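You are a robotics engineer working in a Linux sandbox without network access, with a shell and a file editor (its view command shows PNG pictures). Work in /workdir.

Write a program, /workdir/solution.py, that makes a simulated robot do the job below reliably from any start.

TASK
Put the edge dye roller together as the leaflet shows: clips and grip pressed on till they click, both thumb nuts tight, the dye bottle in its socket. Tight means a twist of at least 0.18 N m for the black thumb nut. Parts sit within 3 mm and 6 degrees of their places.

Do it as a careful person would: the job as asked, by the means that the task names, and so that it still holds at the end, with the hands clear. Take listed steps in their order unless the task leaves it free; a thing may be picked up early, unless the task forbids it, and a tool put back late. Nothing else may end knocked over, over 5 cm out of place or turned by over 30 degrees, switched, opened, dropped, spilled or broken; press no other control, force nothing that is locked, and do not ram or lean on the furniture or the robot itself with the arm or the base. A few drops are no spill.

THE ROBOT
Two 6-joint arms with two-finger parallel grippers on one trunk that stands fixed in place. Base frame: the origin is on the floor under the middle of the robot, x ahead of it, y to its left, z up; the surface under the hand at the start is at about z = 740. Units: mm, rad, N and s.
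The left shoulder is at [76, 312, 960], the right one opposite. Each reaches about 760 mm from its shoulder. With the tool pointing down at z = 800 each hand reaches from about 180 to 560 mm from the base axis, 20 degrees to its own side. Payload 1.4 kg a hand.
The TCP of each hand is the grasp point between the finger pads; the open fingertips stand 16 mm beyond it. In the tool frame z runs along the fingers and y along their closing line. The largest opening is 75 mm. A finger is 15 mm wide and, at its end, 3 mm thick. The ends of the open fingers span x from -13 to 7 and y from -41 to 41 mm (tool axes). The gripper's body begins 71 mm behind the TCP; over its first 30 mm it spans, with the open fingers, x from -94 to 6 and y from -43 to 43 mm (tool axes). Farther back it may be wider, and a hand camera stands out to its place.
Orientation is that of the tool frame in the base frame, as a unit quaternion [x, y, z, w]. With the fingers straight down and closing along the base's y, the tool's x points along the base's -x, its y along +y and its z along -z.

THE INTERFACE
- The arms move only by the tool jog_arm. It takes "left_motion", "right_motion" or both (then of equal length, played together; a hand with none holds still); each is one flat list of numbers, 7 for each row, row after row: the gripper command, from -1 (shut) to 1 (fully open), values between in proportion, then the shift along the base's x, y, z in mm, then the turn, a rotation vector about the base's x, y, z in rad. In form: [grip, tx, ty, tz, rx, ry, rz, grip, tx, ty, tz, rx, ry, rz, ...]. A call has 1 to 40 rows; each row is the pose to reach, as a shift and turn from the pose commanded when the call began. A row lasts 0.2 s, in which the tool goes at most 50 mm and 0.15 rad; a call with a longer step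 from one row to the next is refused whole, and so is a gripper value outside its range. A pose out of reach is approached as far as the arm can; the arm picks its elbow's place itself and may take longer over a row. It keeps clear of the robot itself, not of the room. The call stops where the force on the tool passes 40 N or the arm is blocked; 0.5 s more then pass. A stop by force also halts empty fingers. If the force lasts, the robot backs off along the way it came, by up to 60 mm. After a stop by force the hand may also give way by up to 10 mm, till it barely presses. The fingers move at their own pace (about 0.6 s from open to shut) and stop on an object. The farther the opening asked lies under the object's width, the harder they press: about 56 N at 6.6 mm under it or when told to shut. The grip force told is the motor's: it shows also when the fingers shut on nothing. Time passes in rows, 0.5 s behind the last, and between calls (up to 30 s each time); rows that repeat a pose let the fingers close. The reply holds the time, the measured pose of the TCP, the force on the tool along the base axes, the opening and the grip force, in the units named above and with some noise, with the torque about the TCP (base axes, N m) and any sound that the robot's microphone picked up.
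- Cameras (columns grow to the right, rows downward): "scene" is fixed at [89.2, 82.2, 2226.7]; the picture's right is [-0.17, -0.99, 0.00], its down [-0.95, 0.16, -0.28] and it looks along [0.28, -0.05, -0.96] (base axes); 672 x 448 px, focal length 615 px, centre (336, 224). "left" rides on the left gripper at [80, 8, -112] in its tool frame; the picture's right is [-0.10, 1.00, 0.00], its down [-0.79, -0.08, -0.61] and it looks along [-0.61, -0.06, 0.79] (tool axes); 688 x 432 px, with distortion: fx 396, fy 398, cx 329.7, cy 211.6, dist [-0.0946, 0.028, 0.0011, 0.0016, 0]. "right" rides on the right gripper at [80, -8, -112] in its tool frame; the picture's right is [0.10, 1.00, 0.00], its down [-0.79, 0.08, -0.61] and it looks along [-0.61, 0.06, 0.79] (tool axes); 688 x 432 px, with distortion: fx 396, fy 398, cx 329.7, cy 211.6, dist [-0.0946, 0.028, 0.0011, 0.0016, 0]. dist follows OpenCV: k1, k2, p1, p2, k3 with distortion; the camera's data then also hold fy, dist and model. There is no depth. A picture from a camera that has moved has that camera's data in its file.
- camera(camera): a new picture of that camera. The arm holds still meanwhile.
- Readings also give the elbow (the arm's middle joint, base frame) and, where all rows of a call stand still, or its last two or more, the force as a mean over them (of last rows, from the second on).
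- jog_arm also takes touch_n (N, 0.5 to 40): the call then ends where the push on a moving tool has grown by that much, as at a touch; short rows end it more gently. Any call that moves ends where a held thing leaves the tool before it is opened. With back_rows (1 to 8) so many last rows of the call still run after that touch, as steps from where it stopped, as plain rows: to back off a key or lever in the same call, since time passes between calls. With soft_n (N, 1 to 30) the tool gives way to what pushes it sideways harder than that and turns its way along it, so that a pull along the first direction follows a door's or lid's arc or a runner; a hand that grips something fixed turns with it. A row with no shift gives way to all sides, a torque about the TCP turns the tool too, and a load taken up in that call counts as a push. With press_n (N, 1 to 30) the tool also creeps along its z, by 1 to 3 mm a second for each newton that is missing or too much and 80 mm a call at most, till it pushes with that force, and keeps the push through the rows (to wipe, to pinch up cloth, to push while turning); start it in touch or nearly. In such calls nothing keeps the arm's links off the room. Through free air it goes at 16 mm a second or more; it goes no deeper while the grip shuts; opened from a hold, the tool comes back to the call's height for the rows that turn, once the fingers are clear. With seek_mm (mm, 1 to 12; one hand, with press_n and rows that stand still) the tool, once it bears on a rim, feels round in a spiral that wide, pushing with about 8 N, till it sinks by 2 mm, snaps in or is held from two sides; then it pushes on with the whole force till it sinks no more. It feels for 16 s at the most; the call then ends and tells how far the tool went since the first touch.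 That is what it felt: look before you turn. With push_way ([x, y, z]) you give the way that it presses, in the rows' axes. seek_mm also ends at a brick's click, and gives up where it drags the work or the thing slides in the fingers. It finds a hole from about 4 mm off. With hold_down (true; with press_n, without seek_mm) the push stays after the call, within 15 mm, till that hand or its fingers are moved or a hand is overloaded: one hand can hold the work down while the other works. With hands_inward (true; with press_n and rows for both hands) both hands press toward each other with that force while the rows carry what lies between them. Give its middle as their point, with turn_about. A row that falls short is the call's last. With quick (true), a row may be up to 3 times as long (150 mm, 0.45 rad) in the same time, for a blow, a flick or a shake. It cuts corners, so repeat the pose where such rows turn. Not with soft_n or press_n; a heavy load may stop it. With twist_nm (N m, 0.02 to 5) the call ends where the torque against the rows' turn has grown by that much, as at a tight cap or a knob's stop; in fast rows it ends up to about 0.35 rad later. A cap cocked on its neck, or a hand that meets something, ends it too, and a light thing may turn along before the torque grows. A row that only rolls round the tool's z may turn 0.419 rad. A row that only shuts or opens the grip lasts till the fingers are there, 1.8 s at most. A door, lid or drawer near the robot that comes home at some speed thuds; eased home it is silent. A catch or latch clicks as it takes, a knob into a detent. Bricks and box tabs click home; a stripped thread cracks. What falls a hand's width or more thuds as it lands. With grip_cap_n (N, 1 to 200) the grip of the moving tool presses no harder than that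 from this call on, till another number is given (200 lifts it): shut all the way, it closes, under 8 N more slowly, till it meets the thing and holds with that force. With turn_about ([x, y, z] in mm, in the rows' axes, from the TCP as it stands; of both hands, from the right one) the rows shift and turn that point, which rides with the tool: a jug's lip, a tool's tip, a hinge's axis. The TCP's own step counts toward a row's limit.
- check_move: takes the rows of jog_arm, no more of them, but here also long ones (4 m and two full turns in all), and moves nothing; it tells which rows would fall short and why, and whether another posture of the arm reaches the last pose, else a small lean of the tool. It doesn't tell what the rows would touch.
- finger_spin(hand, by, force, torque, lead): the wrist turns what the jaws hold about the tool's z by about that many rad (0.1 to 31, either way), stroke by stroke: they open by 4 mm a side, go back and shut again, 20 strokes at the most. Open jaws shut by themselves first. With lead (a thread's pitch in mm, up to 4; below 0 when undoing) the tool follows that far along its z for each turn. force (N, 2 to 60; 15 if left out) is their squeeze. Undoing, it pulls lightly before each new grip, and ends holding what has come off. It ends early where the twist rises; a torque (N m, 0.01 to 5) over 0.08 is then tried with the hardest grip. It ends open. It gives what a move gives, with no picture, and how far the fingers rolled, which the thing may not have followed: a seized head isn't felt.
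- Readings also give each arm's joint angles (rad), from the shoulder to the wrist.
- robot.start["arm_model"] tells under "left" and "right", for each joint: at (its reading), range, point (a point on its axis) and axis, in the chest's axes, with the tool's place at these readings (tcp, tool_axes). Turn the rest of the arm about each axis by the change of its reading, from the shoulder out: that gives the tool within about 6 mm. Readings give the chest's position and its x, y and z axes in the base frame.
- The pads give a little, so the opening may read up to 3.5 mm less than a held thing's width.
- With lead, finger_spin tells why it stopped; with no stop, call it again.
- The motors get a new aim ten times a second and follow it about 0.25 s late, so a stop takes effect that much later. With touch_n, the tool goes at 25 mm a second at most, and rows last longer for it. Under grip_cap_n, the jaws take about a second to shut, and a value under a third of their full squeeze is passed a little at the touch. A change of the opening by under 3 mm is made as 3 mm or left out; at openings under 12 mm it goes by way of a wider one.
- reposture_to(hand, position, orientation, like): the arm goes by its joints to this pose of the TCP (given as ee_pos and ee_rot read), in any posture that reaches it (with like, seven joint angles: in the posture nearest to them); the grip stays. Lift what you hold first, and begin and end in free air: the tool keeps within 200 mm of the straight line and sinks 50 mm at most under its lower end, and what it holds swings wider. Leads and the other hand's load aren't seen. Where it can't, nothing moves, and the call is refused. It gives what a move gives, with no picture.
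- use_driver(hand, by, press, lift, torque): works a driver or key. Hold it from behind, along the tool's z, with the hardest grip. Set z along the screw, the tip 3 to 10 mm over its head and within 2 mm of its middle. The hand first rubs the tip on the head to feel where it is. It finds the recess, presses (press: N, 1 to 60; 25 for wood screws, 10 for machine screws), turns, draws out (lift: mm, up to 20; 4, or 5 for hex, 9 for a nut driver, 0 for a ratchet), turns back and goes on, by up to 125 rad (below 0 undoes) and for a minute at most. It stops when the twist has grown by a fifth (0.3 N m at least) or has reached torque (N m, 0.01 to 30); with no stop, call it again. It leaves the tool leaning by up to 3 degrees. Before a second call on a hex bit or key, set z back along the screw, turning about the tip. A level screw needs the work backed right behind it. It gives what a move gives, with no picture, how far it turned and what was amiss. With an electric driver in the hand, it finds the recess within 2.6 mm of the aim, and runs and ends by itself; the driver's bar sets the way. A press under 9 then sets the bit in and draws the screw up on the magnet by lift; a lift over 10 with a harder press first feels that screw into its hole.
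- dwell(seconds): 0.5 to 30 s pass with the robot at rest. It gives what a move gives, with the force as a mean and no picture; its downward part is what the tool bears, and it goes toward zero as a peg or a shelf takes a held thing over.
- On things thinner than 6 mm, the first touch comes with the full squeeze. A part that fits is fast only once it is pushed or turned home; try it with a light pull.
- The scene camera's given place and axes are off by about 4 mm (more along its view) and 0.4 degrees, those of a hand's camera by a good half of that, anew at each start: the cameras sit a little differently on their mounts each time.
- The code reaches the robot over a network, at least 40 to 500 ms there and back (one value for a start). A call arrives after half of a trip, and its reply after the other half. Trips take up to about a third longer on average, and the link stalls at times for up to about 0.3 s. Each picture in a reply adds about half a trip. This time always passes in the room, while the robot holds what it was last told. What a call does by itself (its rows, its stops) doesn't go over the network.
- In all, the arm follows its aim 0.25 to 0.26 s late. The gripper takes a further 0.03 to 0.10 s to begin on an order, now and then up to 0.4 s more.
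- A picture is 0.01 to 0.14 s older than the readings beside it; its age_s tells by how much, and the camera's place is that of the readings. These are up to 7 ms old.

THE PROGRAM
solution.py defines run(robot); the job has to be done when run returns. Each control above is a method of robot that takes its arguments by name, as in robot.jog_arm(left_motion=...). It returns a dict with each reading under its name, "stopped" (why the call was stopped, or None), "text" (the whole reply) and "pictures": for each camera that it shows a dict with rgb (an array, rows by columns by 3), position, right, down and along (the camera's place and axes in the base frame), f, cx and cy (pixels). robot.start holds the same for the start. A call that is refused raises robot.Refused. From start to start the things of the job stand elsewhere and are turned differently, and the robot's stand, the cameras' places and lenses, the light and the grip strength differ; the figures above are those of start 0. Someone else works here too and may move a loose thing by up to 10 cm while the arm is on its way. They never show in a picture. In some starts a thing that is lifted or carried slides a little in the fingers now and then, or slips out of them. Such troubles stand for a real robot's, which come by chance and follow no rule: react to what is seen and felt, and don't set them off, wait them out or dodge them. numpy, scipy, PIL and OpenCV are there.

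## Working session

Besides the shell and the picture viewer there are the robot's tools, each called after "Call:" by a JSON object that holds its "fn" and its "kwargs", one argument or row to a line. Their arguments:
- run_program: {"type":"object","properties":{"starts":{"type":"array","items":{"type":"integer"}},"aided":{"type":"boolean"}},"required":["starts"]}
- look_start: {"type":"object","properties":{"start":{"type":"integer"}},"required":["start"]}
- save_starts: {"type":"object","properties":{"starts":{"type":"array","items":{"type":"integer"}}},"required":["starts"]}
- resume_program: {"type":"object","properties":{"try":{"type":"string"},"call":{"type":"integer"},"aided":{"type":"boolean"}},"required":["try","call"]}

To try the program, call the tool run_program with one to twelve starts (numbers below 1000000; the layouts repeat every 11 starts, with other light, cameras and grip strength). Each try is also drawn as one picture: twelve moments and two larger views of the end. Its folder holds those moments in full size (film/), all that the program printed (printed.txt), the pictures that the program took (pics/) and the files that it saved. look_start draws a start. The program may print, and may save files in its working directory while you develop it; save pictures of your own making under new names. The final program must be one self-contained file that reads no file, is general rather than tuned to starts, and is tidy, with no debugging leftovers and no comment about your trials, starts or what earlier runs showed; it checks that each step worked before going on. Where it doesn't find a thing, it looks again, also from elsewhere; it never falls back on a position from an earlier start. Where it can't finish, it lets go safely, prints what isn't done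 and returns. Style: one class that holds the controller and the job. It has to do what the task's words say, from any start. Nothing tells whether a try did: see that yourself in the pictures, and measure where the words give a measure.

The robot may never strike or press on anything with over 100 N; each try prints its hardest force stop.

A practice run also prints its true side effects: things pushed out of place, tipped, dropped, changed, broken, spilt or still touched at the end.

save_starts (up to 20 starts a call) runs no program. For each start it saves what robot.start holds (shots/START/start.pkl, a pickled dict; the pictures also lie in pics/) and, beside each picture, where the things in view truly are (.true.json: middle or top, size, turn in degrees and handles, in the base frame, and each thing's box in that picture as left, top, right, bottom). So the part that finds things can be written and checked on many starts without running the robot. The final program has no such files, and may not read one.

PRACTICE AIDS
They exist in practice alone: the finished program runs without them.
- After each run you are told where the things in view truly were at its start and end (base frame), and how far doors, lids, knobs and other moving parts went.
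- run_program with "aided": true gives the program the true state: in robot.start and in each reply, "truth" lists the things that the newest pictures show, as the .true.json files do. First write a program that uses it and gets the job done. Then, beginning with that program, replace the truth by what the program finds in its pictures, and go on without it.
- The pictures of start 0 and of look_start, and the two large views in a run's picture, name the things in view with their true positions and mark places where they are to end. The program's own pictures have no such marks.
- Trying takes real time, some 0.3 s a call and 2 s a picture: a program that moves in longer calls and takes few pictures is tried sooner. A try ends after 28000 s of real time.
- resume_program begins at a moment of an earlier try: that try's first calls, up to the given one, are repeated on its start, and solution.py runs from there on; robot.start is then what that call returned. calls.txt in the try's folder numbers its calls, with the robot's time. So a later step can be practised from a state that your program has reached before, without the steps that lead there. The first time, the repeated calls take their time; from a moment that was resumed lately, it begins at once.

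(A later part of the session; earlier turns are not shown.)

```bash
cd /workdir; sed -n 660,1105p src/e_job.py
```

```text
        carried = lever(thing.pose[:3, 3] - (0, 0, 9))
        sizes = np.r_[slide, 0.2 + slide / 20, slide, rad((0.3 + twist / 12, twist, 0.3 + twist / 12))]
        return carried @ np.diag(sizes ** 2) @ carried.T

    def take_hold(self, arm, thing, pinch):
        """Shuts the fingers, which squares the part to the pads as far as the opening shows it."""
        pose, thing.origin = inv(self.tool(arm)) @ thing.pose, thing.pose
        point, axis = carry(pose, pinch.point), pose[:3, :3] @ pinch.axis
        squaring = rotvec(swing(axis, Y * np.sign(axis[1])))
        self.open_to(arm, 0)
        if not max(pinch.width - 4.5, 0.5) < arm.opening < pinch.width + 2 + 16 * norm(squaring):
            self.lose(thing, 'was missed')
        unsure = squaring * (0.5 if arm.opening > pinch.width + 0.3 else 0.1)
        R = rot(squaring - unsure) @ pose[:3, :3]
        thing.pose, thing.arm, thing.best = frame(point * (1, 0, 1) - R @ pinch.point, R), arm, 0.0
        arm.load, arm.width = thing, arm.opening
        unsure = lever(-R @ pinch.point) @ np.r_[ORIGIN, unsure]
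        self.tie(thing, self.riding(None, None), self.slide_doubt(thing, 1 + norm(unsure[3:]) * 8, 2.0)
                 + doubt(0.3, 0.3, 0.5, 0.5) + np.outer(unsure, unsure))

    def check_hold(self, thing, *wanted, slide=1.0):
        """Measures a held part, and what lies beyond it; searches wider if it shows worse than it did."""
        self.loosen(thing, self.slide_doubt(thing, slide, 1.5 * slide))
        view = self.look(thing.arm, thing, *wanted)
        if thing.agreement < max(SEEN, thing.best - 0.1):
            self.search_wider(view, thing, self.slide_doubt(thing, 5, 12))
        thing.best = max(thing.best - 0.04, thing.agreement)

    def draw_out(self, thing):
        """Takes a held part straight out of the seat that it is at, or else straight up."""
        sort = thing.sort
        at_seat = any(self.is_at(thing, seat, sort.entry + 4) for seat in range(len(sort.seats)))
        self.creep(thing.arm, shifted(self.tool(thing.arm), 22 * (-self.way_in(sort) if at_seat else Z)))

    def pick(self, move):
        thing = move.thing
        thing.pose = thing.pose @ move.spin
        self.close_in(move.arm, thing, move.grasp.pose @ move.skew, move.grasp.pinch.width + 6 * norm(rotvec(move.skew)))
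        self.take_hold(move.arm, thing, move.grasp.pinch)
        self.draw_out(thing)
        self.check_hold(thing)

    def unload(self, thing):
        """Counts a held part as standing where it is."""
        arm = thing.arm
        rows = self.riding(self.pose_of(thing), arm) + self.relative(arm, thing)
        thing.pose, thing.arm, arm.load = self.pose_of(thing), None, None
        self.tie(thing, rows, doubt(0.8, 0.8, 1.2, 1.2))

    def let_go(self, arm, thing):
        """Takes the push off, opens the fingers and draws them away from a part."""
        if thing.arm:
            self.unload(thing)
        tool = self.tool(arm)
        if arm.asked == 0:
            self.send(arm, line_to(arm.aim, arm.read, 15))
            self.open_to(arm, self.opening_round(thing, tool, arm.opening + 1, RELEASE_GAP))
        self.creep(arm, within_reach(arm.shoulder, self.over(thing, tool)))
        self.stand_off(arm, self.planned(arm), 35)
        self.open_to(arm, WIDEST)

    def touch_down(self, thing):
        """Lowers a held part till it bears on something, and leaves it there to be found anew."""
        arm = thing.arm
        for _ in range(30):
            before = self.tool(arm)[2, 3]
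            self.creep(arm, shifted(self.planned(arm), -6 * Z), pace=2)
            if self.tool(arm)[2, 3] - self.planned(arm)[2, 3] > 3.5 and before - self.tool(arm)[2, 3] < 3:
                break
        self.let_go(arm, thing)
        self.hints[thing.sort.name] = [thing.pose]
        self.forget(thing)

    def set_down(self, thing, goal):
        arm = thing.arm
        self.travel(arm, self.raised(arm, shifted(goal @ inv(thing.pose), 20 * Z)))
        self.check_hold(thing, slide=2)
        self.settle(arm, self.raised(arm, goal @ inv(thing.pose)), within=2)
        self.touch_down(thing)

    def put_aside(self, thing):
        """Brings a part, held or not, to a free place on the table."""
        if thing.arm:
            self.draw_out(thing)
            self.check_hold(thing, slide=3)
        move = self.plan(thing, 0, aside=True)
        if not thing.arm:
            if move is None:
                raise RuntimeError(f'the {thing.sort.name} cannot be reached')
            self.pick(move)
        self.set_down(thing, move.goal if move else thing.origin)

    def best_hook(self, thing, arm):
        """Where the shut fingers can get behind a part, and the pull from there; None if there is no such place."""
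        middle, points, others = carry(thing.pose, thing.sort.middle), skin(0), self.maps(thing)
        azimuth, floor = heading(middle - arm.shoulder), lowest(thing.sort.form, thing.pose)
        hooks = []
        for veer in (0, -30, 30, -60, 60):
            way = turn(Z, azimuth + veer) @ -X
            passage = np.array([shifted(thing.pose, way * RAKE * s + 4 * Z) for s in (0.4, 0.7, 1)])
            if not clearance(others, passage, thing.sort.form.rows[:, 0]).all():
                continue
            for pitch, roll, behind in product(range(10, 66, 5), range(-90, 91, 45), range(6, 70, 3)):
                R = aimed(azimuth, pitch, roll)
                tip = middle - way * behind - R @ (-2, 0, FINGERTIP)
                pose = frame(np.r_[tip[:2], floor + 4.2 - (FINGER_SKIN * (1, 0, 1) @ R[2]).min() + 2 * abs(R[2, 1])], R)
                hooks.append((pose, way * RAKE, abs(veer) / 30 + behind / 10 + self.rng.uniform(0, self.setbacks / 2)))
        if not hooks:
            return None
        poses, pulls, costs = (np.array(each) for each in zip(*hooks))
        stations = [poses + np.pad(pulls[..., None] * s, ((0, 0), (0, 1), (3, 0))) for s in (0, 0.5, 1)]
        free = np.min([clearance(maps, each, points) for maps, each in zip((self.maps(), others, others), stations)], 0)
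        room = np.min([self.room(arm, each) for each in stations], axis=0)
        costs = np.where((free > 1) & (room > 0.03), costs + 4 / np.maximum(free, 1) + 0.1 / np.abs(room), np.inf)
        return (poses[costs.argmin()], pulls[costs.argmin()]) if np.isfinite(costs.min()) else None

    def rake(self, thing):
        """Draws a part that no hand can take a little nearer, and leaves it to be found anew."""
        arm = min(self.arms, key=lambda each: norm(thing.pose[:3, 3] - each.shoulder))
        hook = self.best_hook(thing, arm)
        if hook is None:
            self.lose(thing, 'cannot be brought to its place')
        pose, pull = inv(thing.pose) @ hook[0], hook[1]
        self.note('rake', thing, 0, arm.name, hook[0][:3, 2].round(2), hook[0][:3, 1].round(2), pull.round())
        arm.asked = WIDEST
        self.stand_off(arm, shifted(thing.pose @ pose, 25 * Z), 60)
        self.expect(arm, thing, SEEN)
        self.open_to(arm, 0)
        self.travel(arm, self.raised(arm, thing.pose @ pose))
        self.look(arm, thing)
        self.settle(arm, self.raised(arm, thing.pose @ pose))
        self.creep(arm, thing.pose @ pose)
        self.settle(arm, thing.pose @ pose, within=2)
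        self.creep(arm, shifted(thing.pose @ pose, pull), pace=4)
        self.creep(arm, within_reach(arm.shoulder, shifted(thing.pose @ pose, 0.9 * pull + 40 * Z)), pace=5)
        self.hints[thing.sort.name] = [shifted(thing.pose, 0.9 * pull)]
        self.forget(thing)

    def back_off(self):
        """Frees the empty hands after a mishap, and lifts them clear."""
        for arm in self.arms:
            if not arm.load and not arm.parked:
                if arm.asked < arm.opening - 0.5:
                    self.open_to(arm, arm.opening + 2 * PICK_GAP)
                self.rise(arm, 35)

    # ------------------------------------------------------------ fitting
    # The cameras bring a part to within a millimetre or two of its way in; the rest is done by touch.

    def entering(self, move, height, aside=ORIGIN, twist=0.0):
        """The tool pose that holds a part at some height before its seat."""
        sort = move.thing.sort
        return (self.seat_pose(sort, move.seat) @ frame(aside - height * sort.way, turn(sort.way, twist))
                @ move.end_spin @ inv(move.thing.pose))

    def check_aim(self, move, slide):
        self.check_hold(move.thing, self.base, *self.hosts(move.thing.sort, move.seat), slide=slide)

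    def line_up(self, move):
        """Brings a held part just before its way in."""
        thing, arm, maps = move.thing, move.arm, self.maps()
        self.check_aim(move, slide=2)
        for _ in range(3):
            home = shifted(self.entering(move, thing.sort.stop + thing.sort.drop), 2.5 * Z)
            if self.room(arm, home) < -0.02 or not clearance(maps, home[None], skin(arm.opening))[0]:
                raise RuntimeError(f'the {thing.sort.name} lies badly in the fingers')
            self.settle(arm, self.entering(move, thing.sort.entry + 6), within=1.1)
            self.check_aim(move, slide=0.3)
            if norm(np.r_[self.before_seat(thing, move.seat)[1], self.off_seat(thing, move.seat)[3:] * 40]) < 1.5:
                break
        self.note('lined up', thing, move.seat)

    def lower(self, move, aside):
        """Lets a part in by short steps till it bears on something; gives the height at which it does."""
        height = self.before_seat(move.thing, move.seat)[0]
        for _ in range(8):
            push = 0.4 * self.way_in(move.thing.sort) * (height < move.thing.sort.entry - 2)
            self.creep(move.arm, self.entering(move, height - 5, aside), pace=1.5, push=push)
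            before, height = height, self.before_seat(move.thing, move.seat)[0]
            self.note('lower', move.thing, move.seat)
            if height > before - 1.5 or height < -5:
                break
        return height

    def peck(self, move, level, aim, twist, force):
        """Lifts a part off the rim that it rests on, shifts it and bears down again."""
        way, aside = self.way_in(move.thing.sort), self.before_seat(move.thing, move.seat)[1]
        self.rock_through(move.arm, (self.entering(move, level + 1.5, aside), ORIGIN, 3),
                          (self.entering(move, level + 1.5, aim, twist), ORIGIN, 3),
                          (self.entering(move, level, aim, twist), 0.4 * way, 3),
                          (self.entering(move, level - 0.5, aim, twist), force * way, 4))
        self.note('peck', move.thing, move.seat, aim.round(1), float(force))

    def is_caught(self, move, level):
        """Whether a part, moved to and fro under a light push, is held from both sides."""
        sort, ends = move.thing.sort, []
        aside = self.before_seat(move.thing, move.seat)[1] * (0, 1, 1)
        for side in SIDES:
            self.rock_through(move.arm, (self.entering(move, level, aside + 6 * side * X), 0.8 * self.way_in(sort), 7))
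            ends.append(self.before_seat(move.thing, move.seat)[1][0])
        self.rock_through(move.arm, (self.entering(move, level, aside + np.mean(ends) * X), 0.8 * self.way_in(sort), 4))
        self.note('wiggle', move.thing, move.seat, np.round(ends, 1), float(ends[1] - ends[0]))
        return ends[1] - ends[0] < 2 * sort.slack[0] + 4

    def feel_in(self, move):
        """Lets a lined-up part in; where it lands on a rim, tries the likeliest places round about."""
        thing, sort = move.thing, move.thing.sort
        across = np.array([X, np.cross(sort.way, X)])
        takes = np.exp(-0.5 * np.square((PECKS[:, None] - PECKS) / sort.slack).sum(axis=2))
        odds = np.exp(-0.5 * np.square(norm(PECKS, axis=1) / 1.7))
        level, drift, deep = np.inf, ORIGIN, sort.stop + sort.drop + 5
        for step in range(15):
            height, aside = self.before_seat(thing, move.seat)
            if height < level - 1.3 or height < deep - 0.5 < level:
                level = self.lower(move, aside * (step > 0))
                if level < deep and (sort not in (TROUGH, CLIP, NUT) or self.is_caught(move, level)):
                    here = self.entering(move, *self.before_seat(thing, move.seat))
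                    self.rock_through(move.arm, (here, 3 * self.way_in(sort), 6), (here, 0.5 * self.way_in(sort), 4))
                    self.note('in', thing, move.seat, step)
                    return True
                continue
            level = min(level, height)
            odds *= 1 - 0.9 * takes[norm(PECKS - across @ aside, axis=1).argmin()]
            aim = PECKS[(takes @ odds).argmax()] @ across
            self.peck(move, level, aim - drift, 0.5 * (step % 3 - 1), 3.5 if level < sort.entry - 5 else 2)
            drift = np.clip(drift + 0.4 * (self.before_seat(thing, move.seat)[1] - aim), -3, 3)
        return False

    def slide(self, arm, length):
        """Shifts what the fingers hold along the base's y, pushing harder while it lags."""
        way, force = self.base.pose[:3, 1], 0.0
        goal = shifted(self.tool(arm), way * length)
        for _ in range(9):
            self.rock_through(arm, (goal, way * force, 4), (goal, way * force, 2), (goal, ORIGIN, 3))
            left = (goal - self.tool(arm))[:3, 3] @ way
            self.note('slide', None, 0, float(length), float(force), float(left))
            if abs(left) < 0.7:
                break
            force = np.clip(force * (force * left > 0) + 0.3 * left + 0.2 * np.sign(left), -7, 7)

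    def bring_midway(self, move):
        """Slides a part that is in its slot to the middle of its play along the base's y."""
        for _ in range(3):
            self.check_aim(move, slide=1)
            off = self.before_seat(move.thing, move.seat)[1][1]
            if abs(off) < 1:
                break
            self.slide(move.arm, -off)

    def press(self, move):
        """Pushes a part on, harder each time; tells whether it was heard to snap."""
        thing, arm = move.thing, move.arm
        for force in thing.sort.press:
            here, push = self.tool(arm), force * self.way_in(thing.sort)
            self.rock_through(arm, (here, push, 9), (here, push, 3), (here, ORIGIN, 5))
            self.note('press', thing, move.seat, force)
            if any(sound in words for words in self.heard for sound in ('snap', 'click')):
                return True
        return False

    def insert(self, move):
        thing, sort = move.thing, move.thing.sort
        self.travel(move.arm, self.raised(move.arm, self.entering(move, sort.entry + 12)))
        for _ in range(3):
            self.line_up(move)
            self.heard = []
            if self.feel_in(move):
                if sort in (WIPER, CLIP):
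                    self.bring_midway(move)
                if not sort.press or self.press(move):
                    return
            self.draw_out(thing)
        raise RuntimeError(f'the {sort.name} does not go in')

    def count_in(self, thing, seat):
        """Takes a part as fitted; it and those before it may have come to lie anywhere within their play."""
        thing.seat, self.setbacks = seat, 0
        for each in self.things:
            if each.seat is not None:
                sort, due = each.sort, self.base.pose @ each.sort.seats[each.seat]
                each.pose = nudged(each.pose, -misplacement(sort, each.pose, due) * (1, 1, sort is not NUT, 1, 1, 1))
                self.tie(each, self.riding(each.pose, self.base), sort.play)

    def sits(self, view, thing, seat):
        """Whether a picture shows a part in its seat as well as anywhere near it; if so, it counts as fitted."""
        sort = thing.sort
        free = self.measure(view, thing)
        height = np.clip(self.before_seat(thing, seat)[0], 0, sort.stop)
        pose = shifted(nudged(thing.pose, -self.off_seat(thing, seat)), -height * self.way_in(sort))
        rows = self.riding(pose, self.base) - self.riding(pose, view.arm)
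        fit = align(view.picture, self.camera_of(view.arm), sort.form, pose, sort.play + rows @ self.spread @ rows.T,
                    self.around(view.arm, thing), self.rng)
        self.note('released', thing, seat, f'{free:.2f}', f'{fit.agreement:.2f}' if fit else None, fit and misplacement(sort, fit.pose, pose)[:3].round(1))
        if not fit or fit.agreement < max(SEEN - 0.05, free - 0.05):
            return False
        off = np.abs(misplacement(sort, fit.pose, pose)[:3])
        if (off > (2.5, 1.9 if sort is WIPER else 2.8, 3.5 if sort is NUT else 1.5)).any():
            return False
        self.count_in(thing, seat)
        self.measure(view, thing)
        return True

    # ------------------------------------------------------------ the nuts

    def best_stroke(self, nut):
        """The arm and grasp that allow a long and easy turn of a nut, with that turn's first angle and its length."""
        grasps = [g for g in grasps_of(NUT) if g.pinch is NUT.pinches[0]]
        costs = self.grasp_costs(NUT, grasps, [self.seat_pose(NUT, nut.seat)], self.maps(nut), RELEASE_GAP + 1, 8)[0]
        best = (np.inf,)
        for count in range(2, 14):
            worst = np.max([np.roll(costs, k, axis=2) for k in range(count + 1)], axis=0)
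            best = min(best, (worst.min() - 6 * np.log(count), *np.unravel_index(worst.argmin(), worst.shape), count))
        if not np.isfinite(best[0]):
            raise RuntimeError('the nut cannot be turned')
        _, a, g, first, count = best
        return self.arms[a], grasps[g], first * 15, count * 15

    def tighten(self, nut):
        """Screws a nut down, stroke by stroke, till a firm twist stops two of them, the second at once."""
        arm, grasp, first, sweep = self.best_stroke(nut)
        self.note('strokes', nut, nut.seat, arm.name, first, sweep, angle(grasp.pose[:3, 2], -Z))
        nut.pose = frame(nut.pose[:3, 3], self.base.pose[:3, :3] @ turn(Z, first))
        self.close_in(arm, nut, grasp.pose, grasp.pinch.width)
        turned, stops, lag = 0.0, 0, ORIGIN
        wide = grasp.pinch.width + 2 * RELEASE_GAP + 2
        for stroke in range(3600 // sweep):
            upright = frame(nut.pose[:3, 3], self.base.pose[:3, :3])
            angles = np.arange(0, 31, 2) if stops else np.r_[0, sweep * eased(rad(sweep) * 300, 42)]
            path = [upright @ frame(R=turn(Z, first - a)) @ grasp.pose for a in angles]
            self.open_to(arm, 0, [self.command_for(arm, pose, -Z) for pose in path[1:]], twist_nm=FIRM_TWIST)
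            stops = stops + 1 if 'torque' in self.halt else 0
            if abs(arm.opening - grasp.pinch.width) > 4:
                raise RuntimeError('the fingers have come off the nut')
            done = int(np.argmin([distance(self.tool(arm), pose) for pose in path]))
            turned += angles[done]
            self.note('stroke', nut, nut.seat, stroke, stops, float(turned), arm.torque, arm.force, gap(self.tool(arm), path[done])[:3].round(1))
            if stops == 2:
                break
            nut.pose = shifted(nut.pose, -Z * np.clip(self.before_seat(nut, nut.seat)[0], 0, angles[done] / 360))
            self.open_to(arm, wide, [self.command_for(arm, shifted(pose, -lag)) for pose in path[done::-1]])
            lag = np.clip(lag + 0.6 * gap(self.tool(arm), path[0])[:3], -5, 5)
            if stroke % 4 == 0:
                self.loosen(nut, doubt(0, 0.7, 0, 0))
                self.look(arm, self.base, nut)
        else:
            self.lose(nut, 'does not get tight')
        self.open_to(arm, wide)
        self.let_go(arm, nut)
        self.loosen(nut, doubt(0.3, 1.5, 0.5, 0))
        self.look(arm, self.base, nut)
        self.note('tight', nut, nut.seat, float(turned), nut.agreement)
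        if turned < 4 * 360 and self.before_seat(nut, nut.seat)[0] > 4:
            raise RuntimeError('the nut binds above its seat')
        nut.tight = True

    # ------------------------------------------------------------ the order of the work

    def make_room(self, thing, seat):
        """Puts aside a loose part that keeps the hands from another one, or else draws that one nearer."""
        ends = (thing.pose, self.seat_pose(thing.sort, seat))
        others = [(min(norm((other.pose - end)[:3, 3]) for end in ends), other)
                  for sort in LOOSE for other in self.loose(sort) if other is not thing]
        for away, other in sorted(others, key=lambda pair: pair[0]):
            if away < 250 and self.plan(thing, seat, without=other):
                return self.put_aside(other)
        self.rake(thing)

    def install(self, sort):
        """Brings a part of a sort to a free seat, or to the table where it has to be taken another way."""
        taken = {thing.seat for thing in self.known(sort)}
        pairs = [(thing, seat) for thing in self.loose(sort) for seat in range(len(sort.seats)) if seat not in taken]
        for thing, seat in pairs:
            if not sort.press and self.is_at(thing, seat, sort.stop + 4):
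                view = self.go_and_look(carry(thing.pose, sort.middle), self.base, away=210, side=1, but=thing)
                if self.sits(view, thing, seat):
                    return
        moves = [move for move in (self.plan(*pair) for pair in pairs) if move]
        if not moves:
            return self.make_room(*pairs[0])
        move = min(moves, key=lambda m: m.cost)
        thing = move.thing
        self.pick(move)
        if move.seat is None:
            return self.set_down(thing, move.goal)
        self.insert(move)
        self.unload(thing)
        if sort.press:
            self.count_in(thing, move.seat)
        self.let_go(move.arm, thing)
        if not sort.press and not self.sits(self.look(move.arm, self.base, but=thing), thing, move.seat):
            raise RuntimeError(f'the {sort.name} does not seem to sit')

    def lies_on_base(self, thing):
        corners = carry(inv(self.base.pose) @ thing.pose, thing.sort.form.corners)
        return thing.seat is None and (np.abs(corners[:, :2]) < (82, 102)).all(axis=1).any()

    def next_chore(self):
        """What the state of the work calls for first, as words, a method and its subject; None when all is done."""
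        for arm in self.arms:
            if arm.load:
                return f'put the {arm.load.sort.name} down', self.put_aside, arm.load
        for sort in FIXTURES + LOOSE + STEPS:
            if len(self.known(sort)) < max(1, len(sort.seats)):
                return f'find the {sort.name}', self.find, sort
        for nut in self.known(NUT):
            if nut.seat is not None and not nut.tight:
                return 'tighten the nut', self.tighten, nut
        to_fit = [sort for sort in STEPS if self.loose(sort)]
        for sort in to_fit[1:]:
            for thing in filter(self.lies_on_base, self.known(sort)):
                return f'take the {sort.name} off the base', self.put_aside, thing
        return (f'fit the {to_fit[0].name}', self.install, to_fit[0]) if to_fit else None

    def work(self):
        """Does chore after chore, and takes each up anew after a mishap, till all is done or one won't succeed."""
        effort = Counter()
        while (chore := self.next_chore()) and effort[chore[0]] < PATIENCE:
            words, method, subject = chore
            self.note(words, None, 0)
            effort[words] += 1
            try:
                method(subject)
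            except (RuntimeError, self.robot.Refused) as mishap:
                print(f'While trying to {words}: {mishap}.')
                self.note('MISHAP', None, 0, mishap)
                effort[words] += 5 if method == self.find else 1
                self.setbacks += 1
                self.back_off()
        if chore:
            left = [sort.name for sort in STEPS
                    if sum(t.seat is not None and (t.tight or sort is not NUT) for t in self.known(sort)) < len(sort.seats)]
            print(f'Could not {chore[0]}. Not done: {", ".join(left)}.')
        self.stand_clear()

    def stand_clear(self):
        for arm in sorted(self.arms, key=lambda each: each.load is None):
            try:
                if arm.load:
                    self.touch_down(arm.load)
                self.park(arm)
            except (RuntimeError, self.robot.Refused) as mishap:
                print(f'While clearing the hands: {mishap}.')


def run(robot):
    Job(robot).work()
```

```bash
cd /workdir; cat dev/replay.py; echo ------; cat dev/cmp.py; echo ------; cat dev/wrap.py; echo -----; cat dev/ov.py; ls runs | tail -15
```

```text
"""replay.py OUT GLOB [sorts]: re-estimate recorded pick..in episodes with the present perception"""
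exec(open('/workdir/dev/wrap.py').read())
import re
def episodes(run):
    ep=None
    for l in open(f'/workdir/runs/{run}/log.txt'):
        m=re.match(r'\[(\d+) \d+s\] (.*)',l)
        if not m: continue
        n,x=int(m.group(1)),m.group(2)
        if x.startswith('PICK'):
            w=x.split(); ep=Record(run=run,n0=n,name=w[1],arm='right' if ' right ' in x else 'left',seat=re.search(r'seat (\w+)',x).group(1),rounds=0,pecks=0,snap=False,n1=None)
        elif ep is None: continue
        elif x.startswith('lined up'): ep.rounds+=1
        elif x.startswith('peck'): ep.pecks+=1
        elif x.startswith('in '): ep.n1=n
        elif 'snap' in x: ep.snap=True
        elif x.startswith('MISHAP'): ep=None
        elif x.startswith(('==','END')):
            if ep.n1 and ep.rounds==1: yield ep
            ep=None
def replies(run,cache={}):
    if run not in cache:
        cache.clear(); f=open(f'/workdir/runs/{run}/mv.pkl','rb'); d={}
        for i in range(4000):
            try: n,name,k,r=pickle.load(f)
            except EOFError: break
            d[n]=(k,r)
        cache[run]=d
    return cache[run]
def replay(ep,verbose=False):
    j=restore(ep.run,ep.n0); j.note=lambda *a:None; arm=j.arms[ep.arm=='right']; D=replies(ep.run); seat=int(ep.seat)
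    for a in j.arms: a.__dict__.setdefault('trim',np.zeros(6))
    end=restore(ep.run,ep.n1).arms[ep.arm=='right'].load; t=next(x for x in j.things if x.slot==end.slot); pics=0; heldpics=0; ag=[]
    cur=[0]
    class R:
        def camera(s,camera): return {'pictures':{camera:picture(ep.run,cur[0])[0]}}
    j.robot=R()
    for n in range(ep.n0+1,ep.n1+1):
        cur[0]=n
        if n in D:
            k,r=D[n]; m=k.get(ep.arm+'_motion')
            if m and m[0]==-1 and t.arm is None:
                pose=inv(j.tool(arm))@t.pose
                p=min((p for p in t.sort.pinches if abs((pose[:3,:3]@p.axis)[1])>.8 and abs(p.width-r[ep.arm+'_gripper_width'])<5),key=lambda p:norm(carry(pose,p.point)-(0,0,11)))
                j.open_to=lambda *a:j.absorb(r); j.take_hold(arm,t,p)
            else: j.absorb(r)
        else:
            a=inv(j.tool(arm))@j.pose_of(t)
            if t.arm is None:
                if pics==0: j.loosen(t,doubt(1.5,.3,.5,1.5))
                if pics<2: j.expect(arm,t,0)
                else: j.look(arm,t)
                pics+=1
            else:
                if heldpics==0: j.check_hold(t)
                else: j.check_hold(t,j.base,*j.hosts(t.sort,seat),slide=2 if heldpics==1 else .3)
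                heldpics+=1
            ag.append(t.agreement)
            if verbose: print('  ',n,t.arm is not None,f'{t.agreement:.2f}',tw(in_axes(j.tool(arm))@gap(inv(j.tool(arm))@j.pose_of(t),a)))
    return j.off_seat(t,seat),ag
if __name__=='__main__':
    out={}
    for d in sorted(glob.glob('/workdir/runs/'+sys.argv[2])):
        run=d.split('/')[-1]
        for ep in episodes(run):
            if len(sys.argv)>3 and ep.name not in sys.argv[3:]: continue
            try: off,ag=replay(ep)
            except Exception as e: print(run,ep.n0,ep.name,repr(e)); continue
            out[run,ep.n0]=(ep.name,off,ep.pecks,ag)
    pickle.dump(out,open(f'/workdir/tmp/{sys.argv[1]}.pkl','wb'))
------
import pickle,sys,glob,numpy as np
np.set_printoptions(precision=2,suppress=True,linewidth=200)
def load(n):
    o={}
    for f in glob.glob(f'/workdir/tmp/{n}_?.pkl'): o.update(pickle.load(open(f,'rb')))
    return o
A=[load(n) for n in sys.argv[1:]]
for s in 'trough cheek roller wiper clip grip plate fence nut bottle'.split():
    keys=[k for k in A[0] if A[0][k][0]==s and all(k in a for a in A)]
    if not keys: continue
    for n,a in zip(sys.argv[1:],A):
        o=np.array([a[k][1] for k in keys]); o[:,3:]=np.degrees(o[:,3:]); e=np.abs(o[:,:3]-np.median(o[:,:3],0))
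        print(f'{s:7s}{n:6s}{len(keys):3d} mean',o[:,:3].mean(0),'sd',o.std(0),'max',e.max(0))
------
"""dev wrapper: logging, snapshots, resume"""
exec(open('/workdir/dev/env.py').read())
import io,copy,traceback
KINDS={k.name:k for k in FIXTURES+STEPS}
class P(pickle.Pickler):
    def persistent_id(s,o):
        if isinstance(o,Record) and hasattr(o,'spins') and KINDS.get(o.name) is o: return o.name
class U(pickle.Unpickler):
    def persistent_load(s,n): return KINDS[n]
def dumps(o):
    b=io.BytesIO(); P(b).dump(o); return b.getvalue()
def loads(b): return U(io.BytesIO(b)).load()
class Spy:
    def __init__(s,r,n=0): s.r=r; s.n=n; s.start=r.start; s.Refused=r.Refused; s.clock=r.start.get('clock',0); s.truth=r.start.get('truth'); s.job=None
    def __getattr__(s,name):
        def f(**k):
            if s.job is not None: s.job.snapshot()
            s.n+=1; r=getattr(s.r,name)(**k); s.clock=r.get('clock',s.clock); s.truth=r.get('truth',s.truth)
            if name=='camera' and s.job is not None:
                p=r['pictures'][k['camera']]; pickle.dump((dict(p,rgb=cv2.imencode('.png',p['rgb'],[cv2.IMWRITE_PNG_COMPRESSION,1])[1]),k['camera']),open(f'st/p{s.n}.pkl','wb'))
            if name!='camera':
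                x=[l for l in r['text'].split('\n') if l and not l.startswith(('left_','right_','chest','clock','left joints','right joints','stops so far'))]
                if x: s.job.log('   !!',' / '.join(x)[:330])
                pickle.dump((s.n,name,k,{a:b for a,b in r.items() if a not in('pictures','truth')}),s.job.mvf); s.job.mvf.flush()
            return r
        return f
SKIP=('robot','logf','mvf','overview','reply','t0')
def fmt(v,d=1): return '('+' '.join(f'{x:.{d}f}' for x in np.ravel(v))+')'
def tw(t): return fmt(t[:3])+fmt(np.degrees(t[3:]))
def pf(M): return fmt(M[:3,3])+fmt(Rotation.from_matrix(M[:3,:3]).as_euler('ZYX',degrees=True))
class Dev(Job):
    def __init__(s,robot,state=None,n=0):
        s.logf=open('log.txt','w'); s.mvf=open('mv.pkl','wb'); os.makedirs('st',exist_ok=True); s.t0=time.process_time(); s.line=[]
        spy=Spy(robot,n)
        if state is None: Job.__init__(s,spy)
        else:
            s.__dict__.update(loads(open(state,'rb').read())); s.robot=spy; s.overview=None; s.line=[]
        spy.job=s
    def log(s,*a):
        s.flush(); print(f'[{s.robot.n} {s.robot.clock:.0f}s]',*a,file=s.logf,flush=True)
    def flush(s):
        if s.line: l=s.line; s.line=[]; print('      ',' '.join(l),file=s.logf,flush=True)
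    def snapshot(s):
        open(f'st/{s.robot.n}.pkl','wb').write(dumps({k:v for k,v in s.__dict__.items() if k not in SKIP}))
    def snap(s,arm):
        v=Job.snap(s,arm); s.flush(); s.line=[f'pic{s.robot.n} {arm.name[0]}']; return v
    def measure(s,view,thing,*k):
        def rel(): return inv(s.tool(view.arm))@s.pose_of(thing)
        a=rel(); r=Job.measure(s,view,thing,*k); d=in_axes(s.tool(view.arm))@gap(rel(),a)
        s.line.append(f'{thing.sort.name[:7]}:{r:.2f}{fmt(d[:3])}{np.degrees(norm(d[3:])):.1f}' ); return r
    def search_wider(s,view,thing,d):
        a=inv(s.tool(view.arm))@s.pose_of(thing); Job.search_wider(s,view,thing,d); d=in_axes(s.tool(view.arm))@gap(inv(s.tool(view.arm))@s.pose_of(thing),a)
        s.line.append(f'WIDE:{thing.agreement:.2f}{fmt(d[:3])}{np.degrees(norm(d[3:])):.1f}')
    def recognise(s,view,sort,spot,reach,*k):
        f=Job.recognise(s,view,sort,spot,reach,*k)
        s.log('recognise',sort.name,fmt(spot,0),reach,*((f'{f.score:.2f}',pf(f.fit.pose),'askew'*int(f.own_doubt[2,2]>1)) if f else ())); return f
    def find(s,sort):
        Job.find(s,sort); t=s.known(sort)[-1]; s.log('FOUND',sort.name,pf(t.pose))
    def note(s,what,thing,seat,*x):
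        x=[round(v,2) if isinstance(v,float) else v for v in x]
        if thing is None: return s.log(('== ' if not x else '')+what,*x)
        a=thing.arm; s.log(what,thing.sort.name,seat,tw(s.off_seat(thing,seat)),*x,*(('F',fmt(a.force),'lag',fmt(s.tool(a)[:3,3]-s.planned(a)[:3,3])) if a else ()))
    def pick(s,move):
        thing=move.thing; T=thing.pose@move.spin@move.grasp.pose@move.skew; G=move.goal@move.grasp.pose
        s.log('PICK',thing.sort.name,pf(thing.pose),move.arm.name,'seat',move.seat,f'cost {move.cost:.1f} w {move.grasp.pinch.width} skew {fmt(np.degrees(rotvec(move.skew)),0)} z',fmt(T[:3,2],2),'x',fmt(T[:3,0],2),'-> z',fmt(G[:3,2],2),'x',fmt(G[:3,0],2)); Job.pick(s,move)
        s.log('held',f'open {move.arm.opening}','vs plan',tw(gap(thing.pose@move.grasp.pose,np.eye(4))))
    def lose(s,thing,why):
        s.log('LOST',thing.sort.name,why); Job.lose(s,thing,why)
    def go(s,fn,limit=2400):
        lib.watchdog(limit)
        try: fn()
        except BaseException: s.log(traceback.format_exc()); print(traceback.format_exc()[-700:])
        s.snapshot(); s.log('END cpu',round(time.process_time()-s.t0))
        for a in s.arms: s.log(a.name,'flaws',fmt(np.degrees(a.flaws[:6])))
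def restore(run,n):
    """the job as it was after call n of a run (offline)"""
    j=Job.__new__(Job); j.__dict__.update(loads(open(f'/workdir/runs/{run}/st/{n}.pkl','rb').read())); return j
def picture(run,k):
    d=f'/workdir/runs/{run}'
    if os.path.exists(f'{d}/st/p{k}.pkl'):
        p,h=pickle.load(open(f'{d}/st/p{k}.pkl','rb')); p['rgb']=cv2.imdecode(p['rgb'],1); return p,h
    calls=[int(l.split()[0]) for l in open(d+'/calls.txt') if 'camera' in l]
    f=[x for x in sorted(glob.glob(d+'/pics/*.json')) if '/000_' not in x and 'true' not in x][calls.index(k)]; p=json.load(open(f)); p={a:(np.array(b) if isinstance(b,list) else b) for a,b in p.items()}
    p['rgb']=cv2.imread(f[:-5]+'.png')[:,:,::-1].copy(); return p,f[:-5].split('_')[-1]
-----
"""ov.py run pic [pic..] : overlay of the belief after each picture (next picture at or after that call); env Z=zoom on thing name, RAW=1 raw, RAW=2 both"""
exec(open('/workdir/dev/wrap.py').read())
ims=[]; run=None; sc=float(os.environ.get('S',1)); Zm=os.environ.get('Z'); RAW=int(os.environ.get('RAW',0))
for a in sys.argv[1:]:
    if not a.isdigit(): run=a; continue
    k=int(a); k=next(i for i in range(k,k+30) if os.path.exists(f'/workdir/runs/{run}/st/p{i}.pkl'))
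    p,h=picture(run,k); j=restore(run,k); arm=j.arms[h=='right']; cam=j.camera_of(arm); sc_=j.around(arm)
    for raw in ((0,),(1,),(1,0))[RAW]:
        im=draw(p,cam,sc_[5:],sc_,sc) if not raw else cv2.resize(p['rgb'],None,fx=sc,fy=sc,interpolation=cv2.INTER_CUBIC)
        if Zm:
            pt=j.tool(arm)[:3,3]+j.tool(arm)[:3,2]*14 if Zm=='tcp' else min((carry(j.pose_of(t),t.sort.middle) for t in j.known(KINDS[Zm])),key=lambda c:norm(c-j.tool(arm)[:3,3]))
            u,v=(project(p,cam,pt)[0]*sc).astype(int); W=int(os.environ.get('W',220)); im=np.pad(im,((W,W),(W,W),(0,0)))[max(v,0)+W//4:max(v,0)+2*W-W//4,max(u,0):max(u,0)+2*W]
        im=im[::-1,::-1].copy(); cv2.putText(im,f'{run} {k}',(4,16),0,.5,(255,255,0),1); ims.append(im)
show(ims,cols=int(os.environ.get('C',2)))
016_start117
017_start117
018_start121
018_start122
018_start123
018_start124
018_start125
018_start126
018_start127
018_start128
018_start129
018_start130
018_start131
sim1
sim2
```

```bash
cd /workdir; sed -i 's/end=restore(ep.run,ep.n1).arms/end=restore(ep.run,ep.n1-1).arms/' dev/replay.py; cat dev/env.py; rm -f tmp/old_?.pkl
(timeout 560 python3 dev/replay.py old_a '018_start12[1-5]' 2>&1 | tail -5) & (timeout 560 python3 dev/replay.py old_b '018_start1[23][67890]' 2>&1 | tail -5) & wait; python3 dev/cmp.py old
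```

```text
import sys,os; sys.path.insert(0,'/workdir/dev'); os.environ['OPENBLAS_NUM_THREADS']='1'
import lib,pickle,time,json,glob
for _f in sorted(glob.glob('/workdir/src/*.py')): exec(compile(open(_f).read(),_f,'exec'))
np.set_printoptions(precision=2,suppress=True,linewidth=200)
rng=np.random.default_rng(0)
def draw(p,cam,items,scene,sc=2,col=(255,0,255),im=None):
    if im is None: im=cv2.resize(p['rgb'],None,fx=sc,fy=sc,interpolation=cv2.INTER_CUBIC)
    for f,M in items:
        for q in outline(p,cam,f,M,scene).pixels: cv2.circle(im,tuple(((q+.5)*sc*16-8).round().astype(int)),11,col,-1,cv2.LINE_AA,4)
    return im
def show(ims,out='/workdir/tmp/a.png',cols=2,flip=False):
    ims=[(i[::-1,::-1] if flip else i) for i in ims]
    H=max(i.shape[0] for i in ims);W=max(i.shape[1] for i in ims)
    ims=[np.pad(i,((0,H-i.shape[0]),(0,W-i.shape[1]),(0,0))) for i in ims]
    while len(ims)%cols: ims.append(ims[0]*0)
    cv2.imwrite(out,np.vstack([np.hstack(ims[i:i+cols]) for i in range(0,len(ims),cols)])[:,:,::-1])
NAMES={'dye trough':TROUGH,'small dye bottle':BOTTLE,'bearing cheek':CHEEK,'black wiper bar':WIPER,'brass roller':ROLLER,'steel work plate':PLATE,'blue guide fence':FENCE,'red bearing clip':CLIP,'black turning grip':GRIP,'black thumb nut':NUT,'roller parts board':PARTS_BOARD,'roller rest':ROLLER_REST}
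trough old    10 mean [0.52 0.64 0.7 ] sd [1.27 0.91 0.38 0.14 0.14 0.13] max [2.34 2.03 0.7 ]
cheek  old    19 mean [ 0.79 -0.07 -0.02] sd [1.13 0.74 0.66 0.17 0.13 0.12] max [2.56 1.49 1.7 ]
roller old     9 mean [0.07 0.63 0.64] sd [0.66 0.92 0.25 0.11 0.   0.1 ] max [1.27 2.01 0.37]
wiper  old     9 mean [0.74 0.93 0.28] sd [0.66 1.38 0.47 0.13 0.15 0.13] max [1.11 2.89 0.91]
clip   old    17 mean [-1.27 -0.35  1.55] sd [2.11 0.71 1.33 0.15 0.08 0.13] max [4.76 1.77 3.56]
grip   old     9 mean [-0.39  2.51  0.16] sd [0.4  1.08 0.56 0.12 0.   0.04] max [0.65 2.48 1.05]
plate  old     9 mean [0.39 0.73 2.13] sd [1.18 0.73 0.88 0.13 0.11 0.06] max [1.98 1.44 1.4 ]
fence  old     9 mean [0.52 0.45 0.2 ] sd [1.01 0.67 0.47 0.13 0.07 0.12] max [2.52 1.17 1.24]
nut    old    17 mean [-0.38 -0.04  6.  ] sd [0.66 0.78 0.42 0.18 0.17 0.  ] max [1.39 1.6  1.13]
bottle old     8 mean [ 1.17 -0.89  1.07] sd [0.9  1.15 0.7  0.13 0.25 0.  ] max [1.8  2.24 1.55]
```

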